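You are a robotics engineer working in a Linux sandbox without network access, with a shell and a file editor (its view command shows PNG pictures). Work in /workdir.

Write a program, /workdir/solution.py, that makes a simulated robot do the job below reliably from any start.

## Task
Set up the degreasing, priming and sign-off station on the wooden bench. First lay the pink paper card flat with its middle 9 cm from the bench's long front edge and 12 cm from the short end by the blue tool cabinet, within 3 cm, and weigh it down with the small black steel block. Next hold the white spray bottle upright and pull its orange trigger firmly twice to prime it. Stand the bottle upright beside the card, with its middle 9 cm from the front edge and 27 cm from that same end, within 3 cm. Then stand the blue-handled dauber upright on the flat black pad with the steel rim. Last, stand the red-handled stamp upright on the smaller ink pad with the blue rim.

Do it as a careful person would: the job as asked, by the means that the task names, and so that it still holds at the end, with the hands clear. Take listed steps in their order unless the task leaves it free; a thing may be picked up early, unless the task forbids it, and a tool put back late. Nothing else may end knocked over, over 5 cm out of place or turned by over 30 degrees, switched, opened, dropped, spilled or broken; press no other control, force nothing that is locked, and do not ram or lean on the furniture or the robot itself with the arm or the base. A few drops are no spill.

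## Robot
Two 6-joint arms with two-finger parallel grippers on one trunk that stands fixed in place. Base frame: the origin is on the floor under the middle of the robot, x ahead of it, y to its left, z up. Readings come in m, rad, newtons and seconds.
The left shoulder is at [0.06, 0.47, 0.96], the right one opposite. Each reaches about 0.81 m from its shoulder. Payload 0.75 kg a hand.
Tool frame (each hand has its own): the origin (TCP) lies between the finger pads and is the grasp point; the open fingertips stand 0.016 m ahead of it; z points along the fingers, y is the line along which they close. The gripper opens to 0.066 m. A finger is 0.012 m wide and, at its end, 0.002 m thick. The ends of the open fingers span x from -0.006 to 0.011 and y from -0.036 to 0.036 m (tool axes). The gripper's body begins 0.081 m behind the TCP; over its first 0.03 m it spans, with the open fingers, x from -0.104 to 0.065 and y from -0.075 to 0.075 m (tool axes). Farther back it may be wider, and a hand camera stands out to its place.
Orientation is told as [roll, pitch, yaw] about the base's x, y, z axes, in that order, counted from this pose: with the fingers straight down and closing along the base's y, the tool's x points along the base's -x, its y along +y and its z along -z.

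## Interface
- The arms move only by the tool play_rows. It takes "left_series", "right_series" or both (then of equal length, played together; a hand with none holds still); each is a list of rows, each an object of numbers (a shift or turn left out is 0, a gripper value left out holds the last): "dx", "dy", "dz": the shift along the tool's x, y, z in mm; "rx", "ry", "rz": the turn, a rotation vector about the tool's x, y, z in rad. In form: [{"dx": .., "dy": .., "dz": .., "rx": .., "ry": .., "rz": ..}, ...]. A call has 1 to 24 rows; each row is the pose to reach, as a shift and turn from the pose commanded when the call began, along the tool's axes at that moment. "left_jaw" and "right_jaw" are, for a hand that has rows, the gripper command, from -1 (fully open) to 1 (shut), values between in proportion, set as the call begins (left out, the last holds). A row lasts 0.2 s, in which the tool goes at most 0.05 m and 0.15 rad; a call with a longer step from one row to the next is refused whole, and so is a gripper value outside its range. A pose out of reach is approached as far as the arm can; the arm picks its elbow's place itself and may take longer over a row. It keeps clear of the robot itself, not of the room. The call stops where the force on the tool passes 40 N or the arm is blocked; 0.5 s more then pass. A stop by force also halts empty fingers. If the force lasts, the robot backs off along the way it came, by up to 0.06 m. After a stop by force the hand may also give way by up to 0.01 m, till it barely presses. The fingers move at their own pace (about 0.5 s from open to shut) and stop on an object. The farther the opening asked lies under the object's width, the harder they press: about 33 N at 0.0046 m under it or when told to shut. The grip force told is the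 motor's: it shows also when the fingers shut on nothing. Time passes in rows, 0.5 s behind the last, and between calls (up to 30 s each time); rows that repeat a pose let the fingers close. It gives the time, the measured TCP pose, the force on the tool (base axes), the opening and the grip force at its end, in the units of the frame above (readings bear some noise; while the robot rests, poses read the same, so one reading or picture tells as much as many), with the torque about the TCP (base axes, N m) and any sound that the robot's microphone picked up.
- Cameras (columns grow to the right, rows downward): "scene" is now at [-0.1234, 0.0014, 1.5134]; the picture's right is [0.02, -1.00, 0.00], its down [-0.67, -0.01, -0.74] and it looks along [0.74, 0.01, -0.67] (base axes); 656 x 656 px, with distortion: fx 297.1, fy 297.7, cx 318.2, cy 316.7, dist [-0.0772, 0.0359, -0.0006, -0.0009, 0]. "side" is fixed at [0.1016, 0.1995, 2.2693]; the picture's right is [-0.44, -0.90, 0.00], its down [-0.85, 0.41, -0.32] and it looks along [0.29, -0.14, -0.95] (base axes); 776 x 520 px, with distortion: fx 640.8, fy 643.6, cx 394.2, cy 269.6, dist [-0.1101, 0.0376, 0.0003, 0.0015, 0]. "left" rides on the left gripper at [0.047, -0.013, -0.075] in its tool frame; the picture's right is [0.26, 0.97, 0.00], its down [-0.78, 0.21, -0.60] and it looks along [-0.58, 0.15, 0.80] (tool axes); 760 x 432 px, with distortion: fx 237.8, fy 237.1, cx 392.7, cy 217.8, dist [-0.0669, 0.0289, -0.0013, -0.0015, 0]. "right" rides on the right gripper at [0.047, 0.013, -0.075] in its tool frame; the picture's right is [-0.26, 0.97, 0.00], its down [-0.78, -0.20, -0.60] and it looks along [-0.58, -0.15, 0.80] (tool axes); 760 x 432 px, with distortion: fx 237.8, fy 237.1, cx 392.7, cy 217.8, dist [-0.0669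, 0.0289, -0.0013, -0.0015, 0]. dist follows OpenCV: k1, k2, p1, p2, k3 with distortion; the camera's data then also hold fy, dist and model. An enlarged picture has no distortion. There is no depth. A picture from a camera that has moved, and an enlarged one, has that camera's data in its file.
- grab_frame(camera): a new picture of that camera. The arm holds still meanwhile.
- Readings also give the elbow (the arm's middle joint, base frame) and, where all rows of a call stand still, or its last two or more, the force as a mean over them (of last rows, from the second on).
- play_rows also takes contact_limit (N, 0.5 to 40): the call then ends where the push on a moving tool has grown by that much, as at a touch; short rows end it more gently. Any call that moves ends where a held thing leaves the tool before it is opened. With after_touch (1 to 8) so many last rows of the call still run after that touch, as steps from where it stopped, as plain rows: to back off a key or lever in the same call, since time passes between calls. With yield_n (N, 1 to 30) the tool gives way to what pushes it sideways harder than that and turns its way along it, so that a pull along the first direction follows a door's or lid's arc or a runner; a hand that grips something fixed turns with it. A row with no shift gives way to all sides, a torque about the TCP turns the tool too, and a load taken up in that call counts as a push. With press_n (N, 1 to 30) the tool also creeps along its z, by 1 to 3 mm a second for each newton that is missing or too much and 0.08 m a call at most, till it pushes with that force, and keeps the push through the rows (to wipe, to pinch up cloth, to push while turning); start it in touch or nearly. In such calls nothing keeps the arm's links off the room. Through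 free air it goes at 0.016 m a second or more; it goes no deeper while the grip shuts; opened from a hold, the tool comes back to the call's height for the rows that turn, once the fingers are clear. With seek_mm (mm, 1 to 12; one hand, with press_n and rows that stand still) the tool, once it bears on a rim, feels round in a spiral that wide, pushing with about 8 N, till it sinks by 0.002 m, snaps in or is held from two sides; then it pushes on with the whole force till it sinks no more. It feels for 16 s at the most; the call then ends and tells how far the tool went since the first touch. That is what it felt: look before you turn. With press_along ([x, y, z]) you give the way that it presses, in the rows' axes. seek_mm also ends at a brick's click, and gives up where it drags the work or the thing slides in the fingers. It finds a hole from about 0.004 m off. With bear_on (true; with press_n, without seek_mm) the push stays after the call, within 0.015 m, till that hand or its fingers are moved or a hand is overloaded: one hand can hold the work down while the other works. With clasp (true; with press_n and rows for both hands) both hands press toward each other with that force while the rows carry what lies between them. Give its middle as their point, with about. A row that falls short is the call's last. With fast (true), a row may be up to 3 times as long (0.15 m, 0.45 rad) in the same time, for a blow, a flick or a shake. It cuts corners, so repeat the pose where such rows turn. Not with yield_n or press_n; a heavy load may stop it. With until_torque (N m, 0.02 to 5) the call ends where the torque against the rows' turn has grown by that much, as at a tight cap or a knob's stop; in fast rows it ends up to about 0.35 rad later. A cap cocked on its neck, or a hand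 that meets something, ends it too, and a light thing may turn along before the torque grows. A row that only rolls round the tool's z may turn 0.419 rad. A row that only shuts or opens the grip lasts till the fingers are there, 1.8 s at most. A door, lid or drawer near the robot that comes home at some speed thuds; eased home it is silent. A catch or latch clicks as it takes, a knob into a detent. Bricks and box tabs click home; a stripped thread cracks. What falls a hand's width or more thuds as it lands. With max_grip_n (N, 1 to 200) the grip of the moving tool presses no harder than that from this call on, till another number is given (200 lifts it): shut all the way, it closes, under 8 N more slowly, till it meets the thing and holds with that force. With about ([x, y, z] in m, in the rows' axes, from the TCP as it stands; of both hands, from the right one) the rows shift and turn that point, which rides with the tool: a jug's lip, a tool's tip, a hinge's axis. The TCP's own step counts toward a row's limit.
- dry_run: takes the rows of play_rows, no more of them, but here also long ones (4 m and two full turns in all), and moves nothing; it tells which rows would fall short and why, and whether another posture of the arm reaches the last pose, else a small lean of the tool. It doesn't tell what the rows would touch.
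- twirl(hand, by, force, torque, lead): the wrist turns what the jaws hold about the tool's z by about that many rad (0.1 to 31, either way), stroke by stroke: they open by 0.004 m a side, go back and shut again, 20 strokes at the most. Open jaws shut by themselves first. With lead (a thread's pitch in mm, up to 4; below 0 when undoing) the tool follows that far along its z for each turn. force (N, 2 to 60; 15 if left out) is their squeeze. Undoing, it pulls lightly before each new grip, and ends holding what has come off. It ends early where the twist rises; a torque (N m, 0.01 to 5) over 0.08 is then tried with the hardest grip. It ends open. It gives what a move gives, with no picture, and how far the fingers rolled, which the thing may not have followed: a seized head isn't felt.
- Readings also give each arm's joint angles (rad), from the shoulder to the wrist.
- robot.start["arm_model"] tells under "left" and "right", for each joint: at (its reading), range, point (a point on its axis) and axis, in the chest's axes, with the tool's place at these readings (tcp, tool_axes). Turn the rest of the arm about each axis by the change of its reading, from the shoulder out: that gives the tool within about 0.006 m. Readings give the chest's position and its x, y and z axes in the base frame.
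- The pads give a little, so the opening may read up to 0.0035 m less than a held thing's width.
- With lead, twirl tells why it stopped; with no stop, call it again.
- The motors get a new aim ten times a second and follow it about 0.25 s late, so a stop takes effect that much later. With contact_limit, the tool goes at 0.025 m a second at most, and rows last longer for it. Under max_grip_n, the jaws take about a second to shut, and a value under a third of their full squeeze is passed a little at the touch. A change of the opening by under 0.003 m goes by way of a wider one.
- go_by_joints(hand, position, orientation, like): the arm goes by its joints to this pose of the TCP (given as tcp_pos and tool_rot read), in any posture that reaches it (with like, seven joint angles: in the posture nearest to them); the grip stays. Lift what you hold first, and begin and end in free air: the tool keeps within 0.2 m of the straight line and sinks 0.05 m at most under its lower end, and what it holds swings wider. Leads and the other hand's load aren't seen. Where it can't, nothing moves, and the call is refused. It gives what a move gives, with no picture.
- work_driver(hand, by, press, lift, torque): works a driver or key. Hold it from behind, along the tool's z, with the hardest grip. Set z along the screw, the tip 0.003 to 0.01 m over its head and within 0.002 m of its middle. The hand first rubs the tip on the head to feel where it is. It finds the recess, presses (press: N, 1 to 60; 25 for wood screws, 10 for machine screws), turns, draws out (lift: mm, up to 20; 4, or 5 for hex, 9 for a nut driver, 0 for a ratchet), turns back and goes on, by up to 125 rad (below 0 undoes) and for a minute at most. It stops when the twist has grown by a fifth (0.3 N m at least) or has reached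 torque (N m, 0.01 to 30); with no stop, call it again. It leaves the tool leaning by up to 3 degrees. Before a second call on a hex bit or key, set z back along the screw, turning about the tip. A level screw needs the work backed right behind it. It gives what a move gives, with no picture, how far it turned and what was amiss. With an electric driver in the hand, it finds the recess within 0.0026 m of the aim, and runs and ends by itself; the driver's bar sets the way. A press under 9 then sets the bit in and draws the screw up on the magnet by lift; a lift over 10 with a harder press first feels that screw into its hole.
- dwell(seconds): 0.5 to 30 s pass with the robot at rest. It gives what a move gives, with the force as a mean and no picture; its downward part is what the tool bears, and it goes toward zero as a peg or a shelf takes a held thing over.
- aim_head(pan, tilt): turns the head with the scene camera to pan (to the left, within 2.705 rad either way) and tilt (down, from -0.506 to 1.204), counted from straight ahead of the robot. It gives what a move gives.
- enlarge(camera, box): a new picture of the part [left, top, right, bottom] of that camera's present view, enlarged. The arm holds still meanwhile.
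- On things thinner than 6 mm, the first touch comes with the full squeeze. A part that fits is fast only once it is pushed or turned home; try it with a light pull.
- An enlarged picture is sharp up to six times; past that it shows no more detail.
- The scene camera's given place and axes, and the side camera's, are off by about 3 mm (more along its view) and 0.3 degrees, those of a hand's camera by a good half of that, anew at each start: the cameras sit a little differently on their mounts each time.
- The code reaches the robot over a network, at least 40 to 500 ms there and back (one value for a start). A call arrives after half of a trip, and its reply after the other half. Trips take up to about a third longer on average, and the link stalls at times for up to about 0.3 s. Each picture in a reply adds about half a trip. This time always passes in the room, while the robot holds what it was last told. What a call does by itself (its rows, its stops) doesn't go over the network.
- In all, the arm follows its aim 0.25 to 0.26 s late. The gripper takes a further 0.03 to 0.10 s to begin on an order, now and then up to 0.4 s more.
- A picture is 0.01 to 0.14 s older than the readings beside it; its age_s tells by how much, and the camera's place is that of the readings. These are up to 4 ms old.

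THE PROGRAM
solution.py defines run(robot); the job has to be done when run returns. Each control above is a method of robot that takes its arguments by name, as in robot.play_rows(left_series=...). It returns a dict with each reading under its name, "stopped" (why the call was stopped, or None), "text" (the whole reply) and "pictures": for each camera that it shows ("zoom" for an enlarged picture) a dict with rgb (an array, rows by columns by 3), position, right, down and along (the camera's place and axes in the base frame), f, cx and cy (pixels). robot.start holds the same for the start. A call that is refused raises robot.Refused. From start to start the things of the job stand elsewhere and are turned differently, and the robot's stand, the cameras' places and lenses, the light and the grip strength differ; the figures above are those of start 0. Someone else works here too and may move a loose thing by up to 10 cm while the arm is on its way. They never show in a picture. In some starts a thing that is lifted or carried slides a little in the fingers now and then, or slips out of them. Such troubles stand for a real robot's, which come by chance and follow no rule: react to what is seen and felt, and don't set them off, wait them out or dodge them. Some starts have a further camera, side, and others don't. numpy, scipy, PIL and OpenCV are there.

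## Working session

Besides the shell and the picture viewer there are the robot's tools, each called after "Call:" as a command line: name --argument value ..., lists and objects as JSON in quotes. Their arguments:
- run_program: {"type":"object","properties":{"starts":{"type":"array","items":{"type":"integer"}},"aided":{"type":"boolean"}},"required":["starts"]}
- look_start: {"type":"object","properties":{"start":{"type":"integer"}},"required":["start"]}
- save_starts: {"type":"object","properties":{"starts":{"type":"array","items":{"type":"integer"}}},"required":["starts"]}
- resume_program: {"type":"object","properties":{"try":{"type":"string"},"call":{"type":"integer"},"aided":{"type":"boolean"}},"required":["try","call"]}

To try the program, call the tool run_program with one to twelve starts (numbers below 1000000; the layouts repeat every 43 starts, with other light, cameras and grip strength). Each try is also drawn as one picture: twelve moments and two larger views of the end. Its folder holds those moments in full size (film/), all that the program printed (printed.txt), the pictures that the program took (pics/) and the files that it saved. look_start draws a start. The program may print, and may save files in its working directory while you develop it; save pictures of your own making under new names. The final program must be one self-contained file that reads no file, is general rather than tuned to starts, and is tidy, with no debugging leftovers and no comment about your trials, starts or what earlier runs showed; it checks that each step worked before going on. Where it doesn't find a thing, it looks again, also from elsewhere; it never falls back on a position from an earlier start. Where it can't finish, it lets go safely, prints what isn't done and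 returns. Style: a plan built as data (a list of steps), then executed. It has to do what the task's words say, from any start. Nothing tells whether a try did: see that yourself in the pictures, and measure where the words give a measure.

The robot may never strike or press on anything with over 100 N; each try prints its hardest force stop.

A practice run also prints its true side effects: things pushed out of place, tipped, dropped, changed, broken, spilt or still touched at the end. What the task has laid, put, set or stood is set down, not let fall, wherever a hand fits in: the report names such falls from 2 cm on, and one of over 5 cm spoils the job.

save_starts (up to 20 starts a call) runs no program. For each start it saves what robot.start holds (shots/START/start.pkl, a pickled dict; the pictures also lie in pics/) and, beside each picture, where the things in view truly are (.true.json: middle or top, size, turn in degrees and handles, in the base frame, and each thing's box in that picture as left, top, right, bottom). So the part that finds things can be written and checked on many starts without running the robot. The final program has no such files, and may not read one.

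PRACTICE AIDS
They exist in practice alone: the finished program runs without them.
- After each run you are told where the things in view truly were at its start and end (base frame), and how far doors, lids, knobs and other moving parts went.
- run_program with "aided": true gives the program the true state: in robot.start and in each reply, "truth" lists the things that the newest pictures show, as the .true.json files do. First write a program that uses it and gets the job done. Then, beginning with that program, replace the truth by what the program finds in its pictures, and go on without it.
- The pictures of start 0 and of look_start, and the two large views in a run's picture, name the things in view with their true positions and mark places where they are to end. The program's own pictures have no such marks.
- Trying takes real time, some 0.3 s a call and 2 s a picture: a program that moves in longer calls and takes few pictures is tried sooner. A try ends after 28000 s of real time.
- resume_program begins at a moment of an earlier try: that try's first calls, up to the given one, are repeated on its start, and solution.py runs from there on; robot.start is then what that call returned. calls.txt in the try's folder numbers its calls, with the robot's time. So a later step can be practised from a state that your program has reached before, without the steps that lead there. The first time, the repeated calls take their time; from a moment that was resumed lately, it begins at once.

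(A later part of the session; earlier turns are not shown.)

```bash
cd /workdir && cat dev/p7_*.py
```

```text
# ---------------------------------------------------------------- the steps

CARD_PLACE = (0.09, 0.12)
BOTTLE_PLACE = (0.09, 0.27)
TRIGGER = np.array([0.044, 0.0, 0.208])
# A push that is firm enough to hold the trigger against its stop, in newtons.
FIRM_PUSH = 14.0
UPRIGHT_ENOUGH = np.radians(11)


def is_at(room, thing, place, within=0.027):
    return not room.holder(thing) and length(room.bench.inverse().apply(thing.pose.p)[:2] - place) < within


def slide_to(room, card, place):
    """Slides the card to the place, as clear of the ink pad's own place as can be."""
    pad, middle = room.things["ink pad"], room.bench.apply([*place, 0])
    pad_place = pad.foot(pad.home)

    def choose():
        goals = [(goal, liking + 25 * min(card.foot(goal).spacing(pad_place), 0.0))
                 for goal, liking in goals_about(middle, [card.pose.yaw], (0.009, 0.017))]
        return choose_move(room, card, goals, DRAGS)

    for thing in room.loose(card):
        if not thing.flat and not thing.tall and card.foot().spacing(thing.foot()) < -0.01:
            shift(room, thing, way_aside(room, thing, [card.foot(upright(middle, card.pose.yaw))]))
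    drag(room, card, make_way(room, card, choose))


def is_home(room, thing):
    if thing.home is None:
        return True
    distance, angle = length((thing.pose.p - thing.home.p)[:2]), thing.least_turn(thing.pose, thing.home)
    return not room.holder(thing) and distance < 0.046 and abs(angle) < 0.47


def put_back(room, thing):
    """Puts a thing that was set aside back near where it stood, as clear of the card as can be.

    If it cannot be gripped where it lies, it is first dragged to where it can.
    """
    card, bottle = room.things["card"], room.things["bottle"]
    bottle_place = bottle.foot(upright(room.bench.apply([*BOTTLE_PLACE, 0]), bottle.pose.yaw))
    yaws = thing.pose.yaw + thing.least_turn(thing.pose, thing.home) + np.array([-0.36, -0.18, 0, 0.18, 0.36])
    goals = goals_about(thing.home.p, yaws, (0.02, 0.03, 0.04), 5.0)
    goals = [(goal, liking + 40 * min(thing.foot(goal).spacing(card.foot()), 0.004)
              + 10 * min(thing.foot(goal).spacing(bottle_place), 0.0)) for goal, liking in goals]
    try:
        shift(room, thing, make_way(room, thing, lambda: choose_move(room, thing, goals)))
    except NoWay:
        if any(arm.held for arm in room.arms.values()):
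            raise
        drag(room, thing, way_aside(room, thing, holds=DRAGS))
    if is_home(room, thing):
        thing.home = None


def stands_on(room, thing, base):
    x, y, z = base.pose.inverse().apply(thing.pose.p)
    half_x, half_y, _ = base.foot().half
    return not room.holder(thing) and abs(x) < half_x - 0.022 and abs(y) < half_y - 0.016 and z > base.height - 0.003


def stand_on(room, thing, base):
    """Stands the thing near the middle of the base: lengthwise on a pad, and clear of the ink pad on the card.

    If no arm can take it all the way, it is set down in between and gripped anew.
    """
    def choose(holds=HOLDS):
        middle, yaws = base.pose.apply(UP * base.height), base.pose.yaw + np.radians(ALL_ROUND)
        if base.name == "card":
            pad = room.things["ink pad"]
            goals = [(goal, liking + 30 * min(thing.foot(goal).spacing(pad.foot(pad.home)), 0.02))
                     for goal, liking in goals_about(middle, yaws[::3], (0.008, 0.016))]
        else:
            goals = [(goal, liking - 0.4 * np.sin(goal.yaw - base.pose.yaw) ** 2)
                     for goal, liking in goals_about(middle, yaws, (0.009,), 40.0)]
        return choose_move(room, thing, goals, holds)

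    def choose_any_way():
        with suppress(NoWay):
            return make_way(room, thing, choose, base)
        return choose(ROUNDABOUT)

    try:
        move = choose_any_way()
    except NoWay:
        shift(room, thing, way_aside(room, thing, toward=base.pose.p))
        clear_hands(room)
        move = choose_any_way()
    shift(room, thing, move)


def trigger_touch(bottle_pose, short_by=0.0):
    """The pose of a shut hand whose fingertips touch the trigger from the front, or are that far short of it."""
    return bottle_pose * Pose(TRIGGER, tool_turn(np.pi, np.radians(85), True)) * Pose(-FINGERTIP - UP * short_by)


def sight_trigger(room, view, bottle):
    """Puts the held bottle's place right, sideways, in height and in turn, by its orange parts seen from the front."""
    orange = Thing("spray head", [part for part in bottle.parts if part[0] == "orange"], bottle.boxes, bottle.mark)
    silhouette = Silhouette(view, orange, bottle.pose, room.bench, slack=0.03)
    sideways = bottle.pose.R[:, 1]
    twists = np.array([[*sideways, 0, 0, 0], [*UP, 0, 0, 0], [*(-20 * TRIGGER[0] * sideways), *(20 * UP)]]) * 0.001
    pose = silhouette.climb(bottle.pose, twists, (6, 3, 1, 0.5), 0.025)[1]
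    if silhouette.sighting(pose).fit < GOOD_FIT:
        raise Trouble("the trigger is not to be seen")
    holder = room.holder(bottle)
    bottle.pose, holder.grip = pose, pose.inverse() * holder.pose
    grip_height = holder.grip.apply(BY_COLLAR.contact)[2]
    if grip_height > BY_COLLAR.height + SLIDE_ALLOWANCE or holder.gap < holder.held_gap - 0.0045:
        raise Trouble("the bottle has slid down in the fingers")


def swing_of(room, bottle):
    """By how much the held bottle has swung about the line between the fingers, as the head sees it."""
    pivot = room.holder(bottle).pose * Pose(BY_COLLAR.contact)
    angles = np.radians(np.arange(-30, 31, 2))
    poses = [pivot * Pose(np.zeros(3), turn([0, angle, 0])) * pivot.inverse() * bottle.pose for angle in angles]
    view = room.zoom(np.vstack([pose.apply(bottle.points) for pose in poses]))
    silhouette = Silhouette(view, bottle, bottle.pose, room.bench, room.known(bottle), slack=0.08)
    scores = np.array([silhouette.score(pose) for pose in poses])
    return np.abs(angles[scores == scores.max()]).min()


def let_hang(room, bottle):
    """Eases the grip on a bottle that has swung in the fingers, until it hangs upright again."""
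    for force in 12, 8:
        if swing_of(room, bottle) <= UPRIGHT_ENOUGH:
            return
        room.holder(bottle).ease_grip(force)


def hold_up(room, bottle, holder):
    """Lifts the bottle by its collar, from behind. If the hands cannot work on it there, it is first brought nearer."""
    def ease_of_pressing(pose):
        pressed = trigger_touch(pose.shifted(UP * 0.02), -0.03)
        return comfort(room, room.other(holder), pressed[None], OPEN, moved=bottle, weight=FIRM_PUSH)[0]

    def ease_of_holding(pose):
        return comfort(room, holder, pose * BY_COLLAR.grips(), OPEN, moved=bottle, weight=BY_COLLAR.weight).max()

    def choose_lift():
        if ease_of_pressing(bottle.pose) < 0:
            raise NoWay("the trigger is out of reach")
        goals = goals_about(bottle.pose.p, [bottle.pose.yaw], (0.012,))
        return choose_move(room, bottle, goals, {bottle.name: BY_COLLAR}, [holder])

    def choose_nearer():
        spots = level_grid(room.bench, (0.06, 0.09, 0.12), BOTTLE_PLACE[1] + np.arange(0.05, 0.25, 0.025))
        poses = [upright(spot, bottle.pose.yaw + angle) for spot in spots.reshape(-1, 3) for angle in (-0.25, 0, 0.25)]
        goals = [(pose, min(ease_of_pressing(pose), ease_of_holding(pose))) for pose in poses]
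        return choose_move(room, bottle, [(pose, 2 * ease) for pose, ease in goals if ease > 0.2])

    try:
        move = make_way(room, bottle, choose_lift)
    except NoWay:
        shift(room, bottle, make_way(room, bottle, choose_nearer))
        clear_hands(room)
        move = make_way(room, bottle, choose_lift)
    pick_up(room, bottle, move)


def pull_trigger(room, bottle, hand):
    """Presses the trigger with the shut fingers, ever deeper. Tells whether it clicked and the push became firm."""
    for distance in 0.025, 0.012:
        hand.settle(trigger_touch(bottle.pose, distance), 0.003)
        sight_trigger(room, hand.picture(), bottle)
    clicks, unloaded = room.link.clicks, hand.sag
    ready, aim = trigger_touch(bottle.pose, 0.025), trigger_touch(bottle.pose, -0.024)
    for _ in range(8):
        stopped, missing = hand.play(hand.line_to(aim), 0.08), FIRM_PUSH - hand.push(unloaded)
        if stopped or missing < 0:
            break
        aim = hand.pose * Pose(UP * min(0.003 + 0.001 * missing, 0.008))
    hand.move(ready, sag=unloaded)
    room.holder(bottle).track_load()
    return room.link.clicks > clicks and (stopped or missing < 0)


def is_primed(room, bottle, pulls):
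    return room.pulls >= pulls


def prime(room, bottle, pulls):
    """The hand behind the bottle holds it up; the other presses the trigger home."""
    holder = min(room.arms.values(), key=lambda arm: arm.shoulder @ bottle.pose.R[:, 0])
    hand = room.other(holder)
    hold_up(room, bottle, holder)
    hand.set_gap(OPEN)
    room.look_from(hand, hand.joints_for(trigger_touch(bottle.pose, 0.075))[0])
    hand.settle(trigger_touch(bottle.pose, 0.04), 0.006)
    sight_trigger(room, room.look(hand), bottle)
    hand.set_gap(0.004)
    weak_pulls = 0
    while room.pulls < pulls:
        if pull_trigger(room, bottle, hand):
            room.pulls += 1
        else:
            weak_pulls += 1
        let_hang(room, bottle)
        if weak_pulls == 3:
            raise Trouble("the trigger cannot be pressed home")
    hand.move(trigger_touch(bottle.pose, 0.06))
    room.park(hand)
    set_down(room, holder)


def stand_at(room, bottle, place):
    """Stands the bottle at the place or, if no hand reaches that far, on the way there, from where the other can go on.

    Once the bottle is lifted, its way is planned again, for the grip that the hand has truly got.
    """
    def choose():
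        yaws = bottle.pose.yaw + np.radians(np.arange(-50, 51, 10))
        goals = goals_about(middle, yaws, (0.014,))
        for share in np.linspace(0.2, 1.0, 5):
            stop = middle + share * (bottle.pose.p - middle) * [1, 1, 0]
            goals += [(goal, -0.9 - 3 * length(stop - middle)) for goal, _ in goals_about(stop, yaws)]
        return choose_move(room, bottle, goals)

    middle = room.bench.apply([*place, 0])
    move = make_way(room, bottle, choose)
    pick_up(room, bottle, move)
    with suppress(NoWay):
        move = choose()
    shift(room, bottle, move)


@dataclass
class Step:
    """`do` and `check` are called with the room, the things that `names` lists, and `details`.

    The later steps do not build on a step that is a `tidying`, so they go on if it has to be given up.
    """
    words: str
    do: callable
    check: callable
    names: tuple
    details: tuple = ()
    tidying: bool = False


PLAN = [
    Step("lay the card at its place", slide_to, is_at, ("card",), (CARD_PLACE,)),
    Step("weigh the card down with the block", stand_on, stands_on, ("block", "card")),
    Step("put the ink pad back, if it was in the way", put_back, is_home, ("ink pad",), tidying=True),
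    Step("hold the bottle upright and pull its trigger twice", prime, is_primed, ("bottle",), (2,)),
    Step("stand the bottle beside the card", stand_at, is_at, ("bottle",), (BOTTLE_PLACE,)),
    Step("stand the dauber on the primer pad", stand_on, stands_on, ("dauber", "primer pad")),
    Step("stand the stamp on the ink pad", stand_on, stands_on, ("stamp", "ink pad")),
]


# ---------------------------------------------------------------- carrying out the plan

ROUNDS = 40
SAME_SETBACKS = 4


def clear_hands(room):
    """Sets down whatever is held, and draws both arms back."""
    for arm in sorted(room.arms.values(), key=lambda arm: bool(arm.held)):
        thing = arm.held
        if thing:
            on_bench = upright([*thing.pose.p[:2], room.bench.p[2]], thing.pose.yaw)
            try:
                aside = None if elbow_room(room, thing, on_bench) > 0.002 else way_aside(room, thing)
            except NoWay:
                aside = None
            if aside:
                shift(room, thing, aside)
            else:
                set_down(room, arm)
        cramped = room.clearance(arm, arm.joints, arm.gap)[0] < 0.012 or (room.missing() and not arm.at_rest)
        if cramped and arm.trace(arm.pose * STAND_OFF) is not None:
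            arm.move(arm.pose * STAND_OFF)
        room.park(arm)


def is_done(room, step):
    things = [room.things[name] for name in step.names]
    return all(thing.pose for thing in things) and step.check(room, *things, *step.details)


def next_step(room):
    """The first step whose check fails. The things of the steps before it are then left alone."""
    done = list(itertools.takewhile(lambda step: step in room.given_up or is_done(room, step), PLAN))
    room.finished = [room.things[step.names[0]] for step in done]
    return PLAN[len(done)] if len(done) < len(PLAN) else None


def carry_out_plan(room):
    """Works on the first step that is not done, round by round, until a last look at everything finds none.

    After a setback, the hands are cleared and everything is looked at anew.
    """
    in_doubt = False
    for _ in range(ROUNDS):
        step = None
        try:
            if in_doubt or not next_step(room):
                clear_hands(room)
                room.take_stock()
                in_doubt = False
            if room.missing():
                raise Trouble(f"the {room.missing()[0].name} was not found")
            step = next_step(room)
            if not step:
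                return
            things = [room.things[name] for name in step.names]
            if any(arm.held not in (None, things[0]) for arm in room.arms.values()):
                clear_hands(room)
            step.do(room, *things, *step.details)
        except Moved as news:
            print(f"Planning anew: {news}.")
        except Trouble as trouble:
            print(f"Setback: {trouble}.")
            room.setbacks[str(trouble)] += 1
            in_doubt = True
            if room.setbacks[str(trouble)] >= SAME_SETBACKS:
                if not (step and step.tidying):
                    break
                room.given_up.append(step)
    raise Trouble("there were too many setbacks")


def run(robot):
    room = Room(robot)
    try:
        room.survey()
        carry_out_plan(room)
    except Exception as trouble:
        print(f"Stopping: {trouble}.")
        for _ in range(3):
            try:
                clear_hands(room)
                break
            except Trouble as further:
                print(f"While clearing the hands: {further}.")
    undone = [step.words for step in PLAN if not is_done(room, step)]
    print("Not done: " + "; ".join(undone) + "." if undone else "All steps are done.")
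```

```bash
cd /workdir && cat dev/p3_*.py
```

```text
# ---------------------------------------------------------------- things

PLAIN_COLOURS = ("drab", "white")


@dataclass(eq=False)
class Thing:
    """A loose thing, described in its own frame, whose origin is the middle of its foot.

    parts: (colour, convex hull), from the bottom up.  boxes: (x range, y range, z range) that bound it.
    mark: (colour, height, width) of the patch by which it is first spotted.
    first_seen: where it stood at first.  home: where it is to go back to, once the robot has taken it.
    """
    name: str
    parts: list
    boxes: list
    mark: tuple
    symmetry: float = np.pi
    pose: Pose = None
    first_seen: Pose = None
    home: Pose = None

    def __post_init__(self):
        self.points = np.vstack([hull for _, hull in self.parts])
        self.height = self.points[:, 2].max()
        self.radius = length(self.points[:, :2]).max()
        self.flat, self.tall = self.height < 0.02, self.height > 0.2
        step = 0.012 if self.flat else 0.025
        self.skin = np.vstack([corners(*(np.linspace(low, high, int((high - low) / step) + 2) for low, high in box))
                               for box in self.boxes])

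    def hulls(self, pose=None):
        return [(pose or self.pose).apply(hull) for _, hull in self.parts]

    def blocks(self, pose=None):
        return [Block.spanning(pose or self.pose, *box) for box in self.boxes]

    def foot(self, pose=None):
        return Block.spanning(pose or self.pose, *self.boxes[0])

    def least_turn(self, start, end):
        """The smallest turn after which the thing at the pose `start` looks as it does at `end`."""
        return (end.yaw - start.yaw + self.symmetry / 2) % self.symmetry - self.symmetry / 2


@dataclass
class Block:
    """A box that the arms must keep out of."""
    pose: Pose
    half: np.ndarray

    @staticmethod
    def spanning(frame, *ranges):
        return Block(frame * Pose(np.mean(ranges, axis=1)), np.ptp(ranges, axis=1) / 2)

    def distance(self, points):
        beyond = np.abs((points - self.pose.p) @ self.pose.R) - self.half
        return length(np.maximum(beyond, 0)) + np.minimum(beyond.max(-1), 0)

    def spacing(self, other):
        """The gap between two upright boxes seen from above; below zero, how far they overlap."""
        axes = np.hstack([self.pose.R[:2, :2], other.pose.R[:2, :2]])
        extent = sum(np.abs(axes.T @ box.pose.R[:2, :2]) @ box.half[:2] for box in (self, other))
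        return (np.abs((other.pose.p - self.pose.p)[:2] @ axes) - extent).max()


def centred(size_x, size_y, bottom, top):
    return (-size_x / 2, size_x / 2), (-size_y / 2, size_y / 2), (bottom, top)


def profile(outline, width):
    """A flat part of the bottle, from its outline in x and z."""
    return np.array([(x, y, z) for x, z in outline for y in (-width / 2, width / 2)])


def make_things():
    things = [
        Thing("card", [("pink", slab(0.127, 0.076, 0, 0.001))], [centred(0.127, 0.076, 0, 0.002)],
              ("pink", 0.001, 0.06)),
        Thing("bottle",
              [("white", rings((0, 0.047, 0.024), (0.01, 0.053, 0.029), (0.105, 0.053, 0.029), (0.13, 0.043, 0.026),
                               (0.186, 0.014))),
               ("white", rings((0.186, 0.0135), (0.213, 0.0135))),
               ("orange", profile([(0.030, 0.248), (0.040, 0.248), (0.047, 0.225), (0.040, 0.225)], 0.012)),
               ("orange", profile([(0.040, 0.225), (0.047, 0.225), (0.044, 0.201), (0.038, 0.201)], 0.012)),
               ("orange", rings((0.211, 0.0165), (0.229, 0.0165))),
               ("orange", rings((0.229, 0.011), (0.24, 0.011))),
               ("orange", profile([(0.044, 0.251), (0.058, 0.251), (0.058, 0.267), (0.044, 0.267)], 0.016)),
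               ("white", profile([(-0.042, 0.23), (-0.035, 0.262), (-0.027, 0.269), (0.044, 0.27), (0.044, 0.248)],
                                 0.026))],
              [centred(0.106, 0.058, 0, 0.13), centred(0.076, 0.048, 0.13, 0.16), centred(0.05, 0.036, 0.16, 0.185),
               centred(0.03, 0.03, 0.185, 0.23), ((0.034, 0.047), (-0.007, 0.007), (0.2, 0.25)),
               ((-0.042, 0.058), (-0.014, 0.014), (0.232, 0.27))],
              ("orange", 0.22, 0.024), symmetry=2 * np.pi),
        Thing("stamp",
              [("drab", slab(0.062, 0.03, 0, 0.022, 0.003)), ("red", rings((0.022, 0.0075), (0.058, 0.0075))),
               ("red", rings((0.055, 0.008), (0.061, 0.013), (0.071, 0.013), (0.077, 0.007)))],
              [centred(0.062, 0.03, 0, 0.023), centred(0.015, 0.015, 0.023, 0.056),
               centred(0.024, 0.024, 0.056, 0.078)],
              ("red", 0.066, 0.02)),
        Thing("dauber",
              [("drab", np.vstack([slab(0.038, 0.028, 0, 0.011), slab(0.042, 0.032, 0.011, 0.02, 0.001)])),
               ("blue", rings((0.02, 0.0108), (0.078, 0.0108), (0.083, 0.007)))],
              [centred(0.042, 0.032, 0, 0.022), centred(0.021, 0.021, 0.022, 0.085)], ("blue", 0.07, 0.018)),
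        Thing("ink pad",
              [("blue", slab(0.09, 0.06, 0.001, 0.01, 0.003)), ("drab", slab(0.08, 0.05, 0.012, 0.013))],
              [centred(0.09, 0.06, 0, 0.014)], ("blue", 0.01, 0.09)),
        Thing("primer pad",
              [(None, slab(0.1, 0.08, 0.001, 0.014, 0.003)), ("drab", slab(0.092, 0.072, 0.014, 0.019))],
              [centred(0.1, 0.08, 0, 0.019)], ("dark", 0.018, 0.07)),
        Thing("block",
              [("drab", np.vstack([slab(0.04, 0.03, 0.003, 0.022, 0.003), slab(0.034, 0.024, 0, 0.025)]))],
              [centred(0.04, 0.03, 0, 0.025)], ("dark", 0.014, 0.028)),
    ]
    return {thing.name: thing for thing in things}


class Silhouette:
    """Compares the picture around one place with how a thing would look there."""
    PIXELS = 26000

    def __init__(self, view, thing, pose, bench, others=(), slack=0.02):
        self.thing, self.eye = thing, view.pose.p
        offsets = pose.apply(thing.points) - self.eye
        along = unit(unit(offsets).mean(0))
        right = unit(np.cross(pose.R[:, 2] + [1e-3, 0, 0], along))
        self.axes = np.column_stack([right, np.cross(along, right), along])
        local = offsets @ self.axes
        depth = np.maximum(local[:, 2:], 0.03)
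        self.low = np.clip(((local[:, :2] - slack) / depth).min(0), -1.5, 0)
        span = np.clip(((local[:, :2] + slack) / depth).max(0), 0, 1.5) - self.low
        self.focal = np.sqrt(self.PIXELS / span.prod())
        u, v = np.meshgrid(*(low + np.arange(int(size * self.focal)) / self.focal for low, size in zip(self.low, span)))
        rays = np.stack([u, v, np.ones_like(u)], -1) @ self.axes.T
        self.colours, self.seen = view.balanced(self.eye + rays)
        behind = bench.inverse().apply(self.eye + rays * (bench.p[2] - self.eye[2]) / np.minimum(rays[..., 2:], -1e-3))
        self.on_bench = (behind[..., 0] > 0.002) & (behind[..., 1] > 0.002) & (behind[..., 0] < OVEN_FRONT - 0.005)
        self.nearest = np.full(u.shape, np.inf, np.float32)
        hulls = [hull for other in others if other.height > 0.005 for hull in other.hulls()]
        for hull in sorted(hulls, key=self.range_of, reverse=True):
            self.paint(self.nearest, hull, self.range_of(hull))
        self.cues, self.telling = [], []
        self.gains = np.zeros((len(thing.parts) + 1, *u.shape), np.float32)
        for gain, (colour, hull) in zip(self.gains[1:], thing.parts):
            self.cues.append(cue(colour, self.colours) if colour else np.full(u.shape, 0.5))
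            visible = self.seen & (self.nearest > self.range_of(pose.apply(hull)) + (0.2 if thing.flat else 0.0))
            gain[:] = (2 * self.cues[-1] - 1) * visible
            if colour in PLAIN_COLOURS:
                visible &= self.on_bench & np.isinf(self.nearest)
                gain[:] = 0.5 * np.where(visible, gain, np.minimum(gain, 0))
            self.telling.append(visible)
        self.index = np.arange(u.size)
        ranges = [self.range_of(hull) for hull in thing.hulls(pose)]
        self.order = range(len(ranges)) if thing.flat else np.argsort(ranges)[::-1].tolist()

    def range_of(self, hull):
        return float(length(hull.mean(0) - self.eye))

    def paint(self, image, hull, value):
        local = (hull - self.eye) @ self.axes
        if local[:, 2].min() > 0.005:
            pixels = np.clip((local[:, :2] / local[:, 2:] - self.low) * self.focal, -3e3, 3e3)
            cv2.fillConvexPoly(image, cv2.convexHull((pixels * 16).astype(np.int32)), value, shift=4)

    def labels(self, pose):
        labels = np.zeros(self.seen.shape, np.uint8)
        hulls = self.thing.hulls(pose)
        for number in self.order:
            self.paint(labels, hulls[number], number + 1)
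        return labels

    def score(self, pose):
        return self.gains.ravel()[self.labels(pose).ravel() * np.int64(self.index.size) + self.index].sum()

    def climb(self, pose, twists, scales, reach=0.06):
        """Tries the twists, in ever smaller steps, for as long as they make the thing fit better."""
        start, best = pose.p, self.score(pose)
        moves = [sign * twist for twist in twists for sign in (1, -1)]
        for scale in scales:
            for _ in range(12):
                before = best
                for move in moves:
                    trial = pose.nudged(move * scale)
                    score = self.score(trial) if length(trial.p - start) < reach else -np.inf
                    if score > best:
                        best, pose = score, trial
                if best == before:
                    break
        return best, pose

    def sighting(self, pose):
        labels = self.labels(pose)
        samples = {}
        for number, (colour, _) in enumerate(self.thing.parts):
            values = self.cues[number][(labels == number + 1) & self.telling[number]]
            samples[colour] = np.r_[samples.get(colour, []), values]
        area = max((labels > 0).sum(), 1)
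        shares = [values.mean() for colour, values in samples.items() if colour and len(values) > 0.04 * area]
        halo = (cv2.dilate(labels, np.ones((17, 17))) > 0) & (cv2.dilate(labels, np.ones((7, 7))) == 0)
        halo &= self.seen & np.isinf(self.nearest) & (self.on_bench | (self.thing.mark[0] != "dark"))
        spill = cue(self.thing.mark[0], self.colours[halo]).mean() if halo.sum() > 20 else 0.0
        shown = sum(map(len, samples.values()))
        breadth = np.sqrt(shown) / self.focal * length(pose.p - self.eye)
        return Sighting(pose, min(shares, default=0.0) - spill, shown / area, breadth)


@dataclass
class Sighting:
    """A pose, how well the thing there explains the picture (1 at best), and what part of it is in view.

    `breadth` is the side of a square that is as large as that part looks.
    """
    pose: Pose
    fit: float
    in_view: float
    breadth: float


SLIDES = np.array([[1, 0, 0, 0, 0, 0], [0, 1, 0, 0, 0, 0], [0.7, 0.7, 0, 0, 0, 0], [0.7, -0.7, 0, 0, 0, 0],
                   [0, 0, 0, 0, 0, 30]]) * 0.001


def fit_thing(view, thing, guess, bench, others, any_turn=False):
    """Where near the guess the thing best fits the picture.

    A view from beside a tall thing does not tell how far off it is, nor a flat thing's corner which way round it lies.
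    """
    slides = SLIDES
    if thing.tall and view.pose.p[2] < guess.p[2] + 2 * thing.height:
        slides = np.array([np.r_[unit(np.cross(UP, guess.p - view.pose.p)) * 0.001, 0, 0, 0], SLIDES[-1]])
    silhouette = Silhouette(view, thing, guess, bench, others)
    turns, reach = (0.0,), 0.03
    if any_turn:
        turns, reach = np.arange(0, thing.symmetry, np.pi / 4), 0.06
    elif thing.flat and silhouette.sighting(guess).in_view > 0.6:
        turns = 0.0, np.pi / 2
    starts = [silhouette.climb(guess.nudged(np.r_[0, 0, 0, UP * angle]), slides, (8, 3), reach) for angle in turns]
    pose = max(starts, key=lambda start: start[0])[1]
    pose = upright(pose.p, guess.yaw + thing.least_turn(guess, pose))
    silhouette = Silhouette(view, thing, pose, bench, others, slack=0.012)
    return silhouette.sighting(silhouette.climb(pose, slides, (3, 1.2, 0.5), 0.012)[1])


def spot(view, thing, bench, others):
    """Places where the picture shows a patch like the thing's mark: near its old place, if that is known."""
    colour, height, width = thing.mark
    cell = 0.003
    xs, ys = np.arange(-0.03, 0.33, cell), np.arange(-0.01, 0.98, cell)
    points = level_grid(bench.shifted(UP * height), xs, ys)
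    colours, seen = view.covered([hull for other in others for hull in other.hulls()], 2).balanced(points)
    like = cue(colour, colours) * seen
    size = int(width / cell) | 1
    strength = cv2.blur(like, (size, size)) - 0.7 * cv2.blur(like, (2 * size + 1, 2 * size + 1))
    strength[(xs < 0.0) | (xs > 0.32)] = strength[:, ys < 0.005] = 0
    if thing.pose:
        strength[length((points - thing.pose.p)[..., :2]) > 0.15] = 0
    places = []
    while len(places) < 4 and strength.max() > 0.04:
        place = points[np.unravel_index(strength.argmax(), strength.shape)]
        places.append(place - UP * height)
        strength[length(points - place) < max(width, 0.03)] = 0
    return places
```

```bash
cd /workdir && cat dev/p4_*.py
```

```text
# ---------------------------------------------------------------- arms

OPEN = 0.066
NO_GRIP_LIMIT = 200
FINGERTIP = np.array([0.003, 0.0, 0.016])
RIGHT_CAMERA = np.array([0.047, 0.0127, -0.0755])
# Cross-sections of a finger: z, x from, x to, thickness.
FINGER_SECTIONS = ((0.016, -0.002, 0.008, 0.002), (-0.037, -0.017, 0.028, 0.027), (-0.06, -0.021, 0.032, 0.032),
                   (-0.075, -0.024, 0.034, 0.032))
# Spheres that bound the hand: x, y, z, radius. A finger's y counts from its pad.
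FINGER_SPHERES = np.array(
    [(0.003, 0.002, 0.013, 0.003), (0.003, 0.0045, 0.004, 0.005)]
    + [(x, r, z, r) for z, r, xs in ((-0.008, 0.006, (-0.002, 0.009)), (-0.022, 0.008, (-0.005, 0.014)),
                                     (-0.038, 0.011, (-0.007, 0.018)), (-0.058, 0.012, (-0.011, 0.004, 0.02)))
       for x in xs])
HAND_SPHERES = np.array(
    [(x, y, -0.09, 0.022) for x in (-0.012, 0.018) for y in (-0.06, -0.03, 0.0, 0.03, 0.06)]
    + [(0.049, y, -0.083, 0.018) for y in (-0.013, 0.013)]
    + [(-0.088, 0, -0.125, 0.036), (-0.045, 0, -0.12, 0.022)]
    + [(0, 0, -0.125, 0.032), (0, 0, -0.16, 0.035), (0, 0, -0.2, 0.042)])


def finger_spheres(gap):
    one = FINGER_SPHERES + [0, gap / 2, 0, 0]
    return np.vstack([one, one * [1, -1, 1, 1]])


def finger_hulls(gap):
    return [np.vstack([corners((low, high), (side * gap / 2, side * (gap / 2 + thickness)), (z,))
                       for z, low, high, thickness in FINGER_SECTIONS]) for side in (1, -1)]


def tool_turn(heading, tilt, camera_on_top):
    """The fingers lean `tilt` from straight down toward `heading` and close along a level line."""
    return turn(UP * heading) @ turn([0, -tilt, 0]) @ FINGERS_DOWN @ turn(UP * np.pi * camera_on_top)


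def between(start, end, step=0.004):
    """A stack of poses along the straight line from start to end, both included."""
    twist = start.twist_to(end)
    twists = np.linspace(0, twist, int(max(length(twist[:3]), 0.2 * length(twist[3:])) / step) + 2)
    return Pose(start.p + twists[:, :3], turn(twists[:, 3:]) @ start.R)


class Link:
    """The robot's controls, its arms, its latest readings, and the number of clicks that it has heard."""

    def __init__(self, robot):
        self.robot, self.readings, self.clicks = robot, robot.start, 0
        self.arms = {side: Arm(self, side) for side in ("left", "right")}

    def call(self, control, **arguments):
        try:
            reply = getattr(self.robot, control)(**arguments)
        except self.robot.Refused as refusal:
            raise Trouble(f"{control} was refused: {refusal}") from refusal
        if "left_tcp_pos" in reply:
            self.readings = reply
        self.clicks += str(reply.get("heard")).count("click")
        return reply

    def picture(self, camera, box=None):
        if box is None:
            return View(self.call("grab_frame", camera=camera)["pictures"][camera])
        return View(self.call("enlarge", camera=camera, box=box)["pictures"]["zoom"])


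class Arm:
    """One arm. Its joints and poses are the true ones: the readings, put right by what its camera has shown."""
    LOW = np.array([-0.9, -0.75, 0.5, -2.6, 0.22, -2.96])
    HIGH = np.array([1.7, 1.15, 2.4, 2.6, 1.85, 2.96])
    FRICTION_LAG = np.array([3, 12, 8, 5, 4, 4.5]) * 0.001
    GIVE = np.array([6.2, 5.5, 6, 20, 12, 0.0]) * 0.001
    REST = np.array([-0.3, -0.6, 1.85, 0.0, 1.6, 0.0])

    def __init__(self, link, side):
        self.link, self.side = link, side
        self.mirror = np.diag([1.0, -1.0 if side == "left" else 1.0, 1.0])
        start = link.readings
        model = start["arm_model"][side]
        _, shoulder, _, elbow, _, wrist, _ = np.array(model["point"])
        self.shoulder = shoulder + start["chest position"]
        self.upper, self.fore = length(elbow - shoulder), length(wrist - elbow)
        self.hand = length(model["tcp"] - wrist)
        self.crook = np.arccos(unit(elbow - shoulder) @ unit(wrist - elbow)) - model["at"][3]
        self.mount = Pose(self.mirror @ RIGHT_CAMERA, self.read_pose().R.T @ View(start["pictures"][side]).pose.R)
        self.error = np.zeros(9)
        self.error_spread = np.diag(np.repeat([0.012, 0.04, 0.006], 3) ** 2)
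        self.command, self.slack = self.joints, np.zeros(6)
        self.last_fix, self.camera_ys = np.full(6, np.inf), []
        self.wood = WOOD_TINT * 230
        self.held, self.grip, self.held_gap, self.slid = None, None, 0.0, 0.0

    # Kinematics. The left arm is the mirror image of the right one.

    def chain(self, joints):
        """Elbow, wrist and tool places from the shoulder, and the tool's axes, for one or many sets of joints."""
        q = np.atleast_2d(joints)
        forearm = Rotation.from_euler("ZY", np.c_[q[:, 0], q[:, 1] + q[:, 2]])
        elbow = Rotation.from_euler("ZY", np.c_[q[:, 0], q[:, 1] - self.crook]).apply(UP * self.upper)
        wrist = elbow + forearm.apply(UP * self.fore)
        axes = (forearm * Rotation.from_euler("ZYZ", q[:, 3:])).as_matrix()
        tcp = wrist + axes[:, :, 2] * self.hand
        return elbow @ self.mirror, wrist @ self.mirror, tcp @ self.mirror, self.mirror @ axes @ self.mirror

    def bare_pose(self, joints):
        _, _, tcp, axes = self.chain(joints)
        return Pose(self.shoulder + tcp[0], axes[0])

    def bare_joints(self, poses):
        """One set of joints for each pose of a stack."""
        axes = self.mirror @ poses.R.reshape(-1, 3, 3) @ self.mirror
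        wrist = (poses.p - self.shoulder) @ self.mirror - self.hand * axes[:, :, 2]
        reach = length(wrist)
        bend = np.arccos(np.clip((reach ** 2 - self.upper ** 2 - self.fore ** 2) / (2 * self.upper * self.fore), -1, 1))
        heading = np.arctan2(wrist[:, 1], wrist[:, 0])
        lean = (np.arccos(wrist[:, 2] / reach)
                - np.arctan2(self.fore * np.sin(bend), self.upper + self.fore * np.cos(bend)))
        w = Rotation.from_euler("ZY", np.c_[heading, lean + bend]).inv().as_matrix() @ axes
        return np.c_[heading, lean + self.crook, bend - self.crook, np.arctan2(w[:, 1, 2], w[:, 0, 2]),
                     np.arccos(np.clip(w[:, 2, 2], -1, 1)), np.arctan2(w[:, 2, 1], -w[:, 2, 0])]

    def pose_at(self, joints):
        return self.bare_pose(joints).shifted(self.error[6:])

    def joints_for(self, poses):
        return self.bare_joints(poses.shifted(-self.error[6:]))

    def rates(self, joints):
        """The tool's twist for a turn of each joint."""
        here = self.bare_pose(joints)
        return np.array([here.twist_to(self.bare_pose(joints + step)) for step in np.eye(6) * 1e-4]).T / 1e-4

    def leeway(self, joints):
        """How far the joints are from the ends of their ranges."""
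        read = joints - self.error[:6]
        return np.minimum(read - self.LOW, self.HIGH - read).min(-1)

    def trace(self, poses, leeway=-0.05):
        """The joints for a chain of poses, or None if the arm cannot follow it."""
        path = self.joints_for(poses)
        smooth = len(path) < 2 or np.abs(np.diff(path, axis=0)).max() < 0.5
        return path if smooth and self.leeway(path).min() > leeway else None

    def outward(self, poses, lean):
        """The poses, moved outward where needed so that the upper arm, now at `lean`, never rises under a load."""
        joints = self.joints_for(poses)
        wrists = self.chain(joints)[1]
        slant = np.maximum.accumulate(np.maximum(joints[:, 1], lean)) - self.crook
        drop = self.upper * np.cos(slant) - wrists[:, 2]
        reach = self.upper * np.sin(slant) + np.sqrt(np.maximum(self.fore ** 2 - drop ** 2, 0))
        return poses.shifted(wrists * [1, 1, 0] * (reach / length(wrists[:, :2]) - 1)[:, None])

    def spheres(self, joints, extra=np.empty((0, 4))):
        """Middles and radii of spheres about the links, the hand and `extra` ones in the tool's frame."""
        elbow, wrist, tcp, axes = self.chain(joints)
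        on_tool = np.vstack([HAND_SPHERES, extra])
        upper = elbow[:, None] * np.linspace(0.4, 0.8, 3)[:, None]
        fore = elbow[:, None] + (wrist - elbow)[:, None] * np.linspace(0, 0.85, 6)[:, None]
        middles = np.concatenate([upper, fore, tcp[:, None] + on_tool[:, :3] @ axes.transpose(0, 2, 1)], axis=1)
        return middles + self.shoulder + self.error[6:], np.r_[np.full(9, 0.048), on_tool[:, 3]]

    # Readings.

    def read_pose(self):
        readings = self.link.readings
        axes = Rotation.from_euler("xyz", readings[f"{self.side}_tool_rot"]).as_matrix() @ FINGERS_DOWN
        return Pose(np.array(readings[f"{self.side}_tcp_pos"]), axes)

    @property
    def joints(self):
        return self.bare_joints(self.read_pose())[0] + self.error[:6]

    @property
    def pose(self):
        return self.pose_at(self.joints)

    @property
    def gap(self):
        return max(self.link.readings[f"{self.side}_finger_gap"], 0.0)

    @property
    def at_rest(self):
        return np.abs(self.joints - self.REST).max() < 0.2

    @property
    def strayed(self):
        """How far the joints have turned since a picture last showed where the hand is."""
        return np.abs(self.joints - self.last_fix).max()

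    @property
    def sag(self):
        """By how much the joints' aims lead them, apart from friction: this is what bears a load."""
        return self.command - self.slack - (self.joints - self.error[:6])

    def friction_lag(self, joints):
        """By how much each joint trails its aim when it turns back, and when it turns forward."""
        back = -self.FRICTION_LAG
        back[1] = self.FRICTION_LAG[1] - np.clip(0.08 * length(self.chain(joints)[2][0, :2]), 0.024, 0.046)
        return back, self.FRICTION_LAG

    def bearing(self, force, direction=UP):
        """The sag with which the arm exerts this force where it is now."""
        return force * self.GIVE * (direction @ self.rates(self.joints)[:3])

    def push(self, unloaded):
        """The force with which the hand pushes along its fingers, from the sag that it has beyond `unloaded`."""
        per_newton = self.bearing(1.0, self.pose.R[:, 2])
        return (self.sag - unloaded) @ per_newton / (per_newton @ per_newton)

    def track_load(self):
        """Keeps the held thing's pose up to date, and makes sure that it is still there."""
        thing = self.held
        if thing:
            thing.pose = self.pose * self.grip.inverse()
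            if self.gap < 0.4 * self.held_gap:
                self.held = None
                raise Trouble(f"the {thing.name} slipped out of the hand")

    def picture(self):
        """A picture from the hand, placed where the hand is thought to be."""
        view = self.link.picture(self.side)
        view.pose, view.wood = self.pose * self.mount, self.wood
        return view.covered([self.pose.apply(hull) for hull in finger_hulls(self.gap)])

    def align_camera(self, view):
        """Puts the camera's sideways place on the hand right, if the picture shows both fingertips' inner edges."""
        outward, edges = np.arange(-0.008, 0.006, 0.0002), []
        for side in 1, -1:
            lines = corners((0.001,), side * (self.gap / 2 + outward), (0.014, 0.012, 0.01)).reshape(-1, 3, 3)
            red = view.balanced(self.pose.apply(lines))[0][..., 0].mean(1)
            fall = red[:-8] - red[8:]
            if fall.max() < 0.15 or red[:fall.argmax() + 1].min() < 0.35:
                return
            edges.append(outward[fall.argmax() + 4])
        if -0.005 < sum(edges) < 0.001:
            self.camera_ys.append(self.mount.p[1] - (edges[0] - edges[1]) / 2)
            self.mount.p[1] = np.median(self.camera_ys)

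    def look(self, grain, clutter):
        """A picture from the hand, whose place is put right by the bench's grain if the picture shows enough of it.

        `clutter` are the hulls of things that may hide the bench.
        """
        view, joints, expected = self.picture(), self.joints, self.pose
        bare = view.covered(clutter)
        bare.balance_on(grain.bench)
        view.wood = self.wood = bare.wood
        self.align_camera(view)
        view.pose = bare.pose = expected * self.mount
        matched = grain.match(bare, expected)
        if matched is None:
            return view
        (found, covariance), travel = matched, np.minimum(np.abs(joints - self.last_fix), 1.0)
        spread = self.error_spread + np.diag(np.r_[(0.002 + 0.006 * travel) * [1, 1, 1, 2, 2, 2], [0.001] * 3] ** 2)
        rates = np.c_[self.rates(joints), np.eye(6, 3)]
        gain = spread @ rates.T @ np.linalg.inv(rates @ spread @ rates.T + covariance)
        self.error = self.error + gain @ expected.twist_to(found)
        self.error_spread, self.last_fix = spread - gain @ rates @ spread, self.joints
        self.track_load()
        return view.placed(self.pose * self.mount)

    # Moves.

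    def play(self, path, speed=0.2, sag=None):
        """Follows a path of joints from where the arm is. Gives the reason if it was stopped, else None.

        The aims lead the joints by their friction and by the present sag, which changes to `sag` if that is given.
        """
        path = np.vstack([self.joints, path]) - self.error[:6]
        _, _, tcp, axes = self.chain(path)
        turned = Rotation.from_matrix(axes[1:] @ axes[:-1].transpose(0, 2, 1)).magnitude()
        rows_needed = np.max([length(np.diff(tcp, axis=0)) / (0.2 * speed), turned / min(0.12, speed),
                              np.abs(np.diff(path, axis=0)).max(1) / 0.2], axis=0)
        progress = np.r_[0, np.cumsum(rows_needed + 1e-6)]
        count = max(int(progress[-1]) + 1, 2 if sag is None else 6)
        marks = np.linspace(0, progress[-1], count + 1)[1:]
        steps = np.array([np.interp(marks, progress, joint) for joint in path.T]).T
        for chunk in np.array_split(steps, (count + 21) // 22):
            previous, slack, aims = self.joints - self.error[:6], self.slack, [self.command]
            for step, lead in zip(chunk, np.linspace(self.sag, self.sag if sag is None else sag, len(chunk) + 1)[1:]):
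                slack, previous = np.clip(slack + 6 * (step - previous), *self.friction_lag(step)), step
                stride = self.bare_pose(aims[-1]).twist_to(self.bare_pose(step + lead + slack))
                parts = int(max(length(stride[:3]) / 0.046, length(stride[3:]) / 0.14)) + 1
                aims += list(np.linspace(aims[-1], step + lead + slack, parts + 1)[1:])
            for first in range(1, len(aims), 24):
                reason = self.send(aims[first:first + 24], slack)
                if reason:
                    return reason
        return None

    def send(self, aims, slack):
        """Plays one row for each set of joint aims. Gives the reason if the call was stopped, else None.

        A stop sets the aims of both arms to where they are.
        """
        origin = self.bare_pose(self.command).inverse()
        rows = [dict(zip(("dx", "dy", "dz", "rx", "ry", "rz"), np.r_[row.p * 1000, turn_vector(row.R)].tolist()))
                for row in (origin * self.bare_pose(aim) for aim in aims)]
        reply = self.link.call("play_rows", **{f"{self.side}_series": rows})
        reason = reply["stopped"] or next((key for key in reply if "out of reach" in key), None)
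        self.command, self.slack = aims[-1], slack
        for arm in self.link.arms.values():
            if reply["stopped"] or (reason and arm is self):
                arm.command, arm.slack = arm.joints - arm.error[:6], np.zeros(6)
        self.track_load()
        return reason

    def follow(self, path, speed=0.2, sag=None):
        reason = self.play(path, speed, sag)
        if reason:
            raise Trouble(f"the {self.side} arm was stopped: {reason}")

    def line_to(self, pose):
        path = self.trace(between(self.pose, pose), leeway=min(self.leeway(self.joints), 0.0) - 0.08)
        if path is None:
            raise Trouble(f"the {self.side} arm cannot go straight there")
        return path[1:]

    def move(self, pose, speed=0.06, sag=None):
        self.follow(self.line_to(pose), speed, sag)

    def settle(self, pose, within, blocked_at=0.03):
        """Goes straight to the pose and corrects until it is that near, along x, y and z. Backs off if blocked."""
        start, sag = self.pose, self.sag
        for attempt in range(4):
            self.move(pose)
            miss = self.pose.p - pose.p
            if length(miss / within) < 1:
                return
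            if length(miss) > blocked_at + 0.003 * attempt:
                self.move(start, sag=sag)
                raise Trouble(f"something is in the way of the {self.side} hand")

    def set_gap(self, gap, **limits):
        self.link.call("play_rows", **{f"{self.side}_series": [{}], f"{self.side}_jaw": 1 - 2 * gap / OPEN}, **limits)

    def ease_grip(self, force):
        """Grips with only this force for a moment, and then as hard as before."""
        for limit in force, NO_GRIP_LIMIT:
            self.set_gap(0.0, max_grip_n=limit)
        self.track_load()
```

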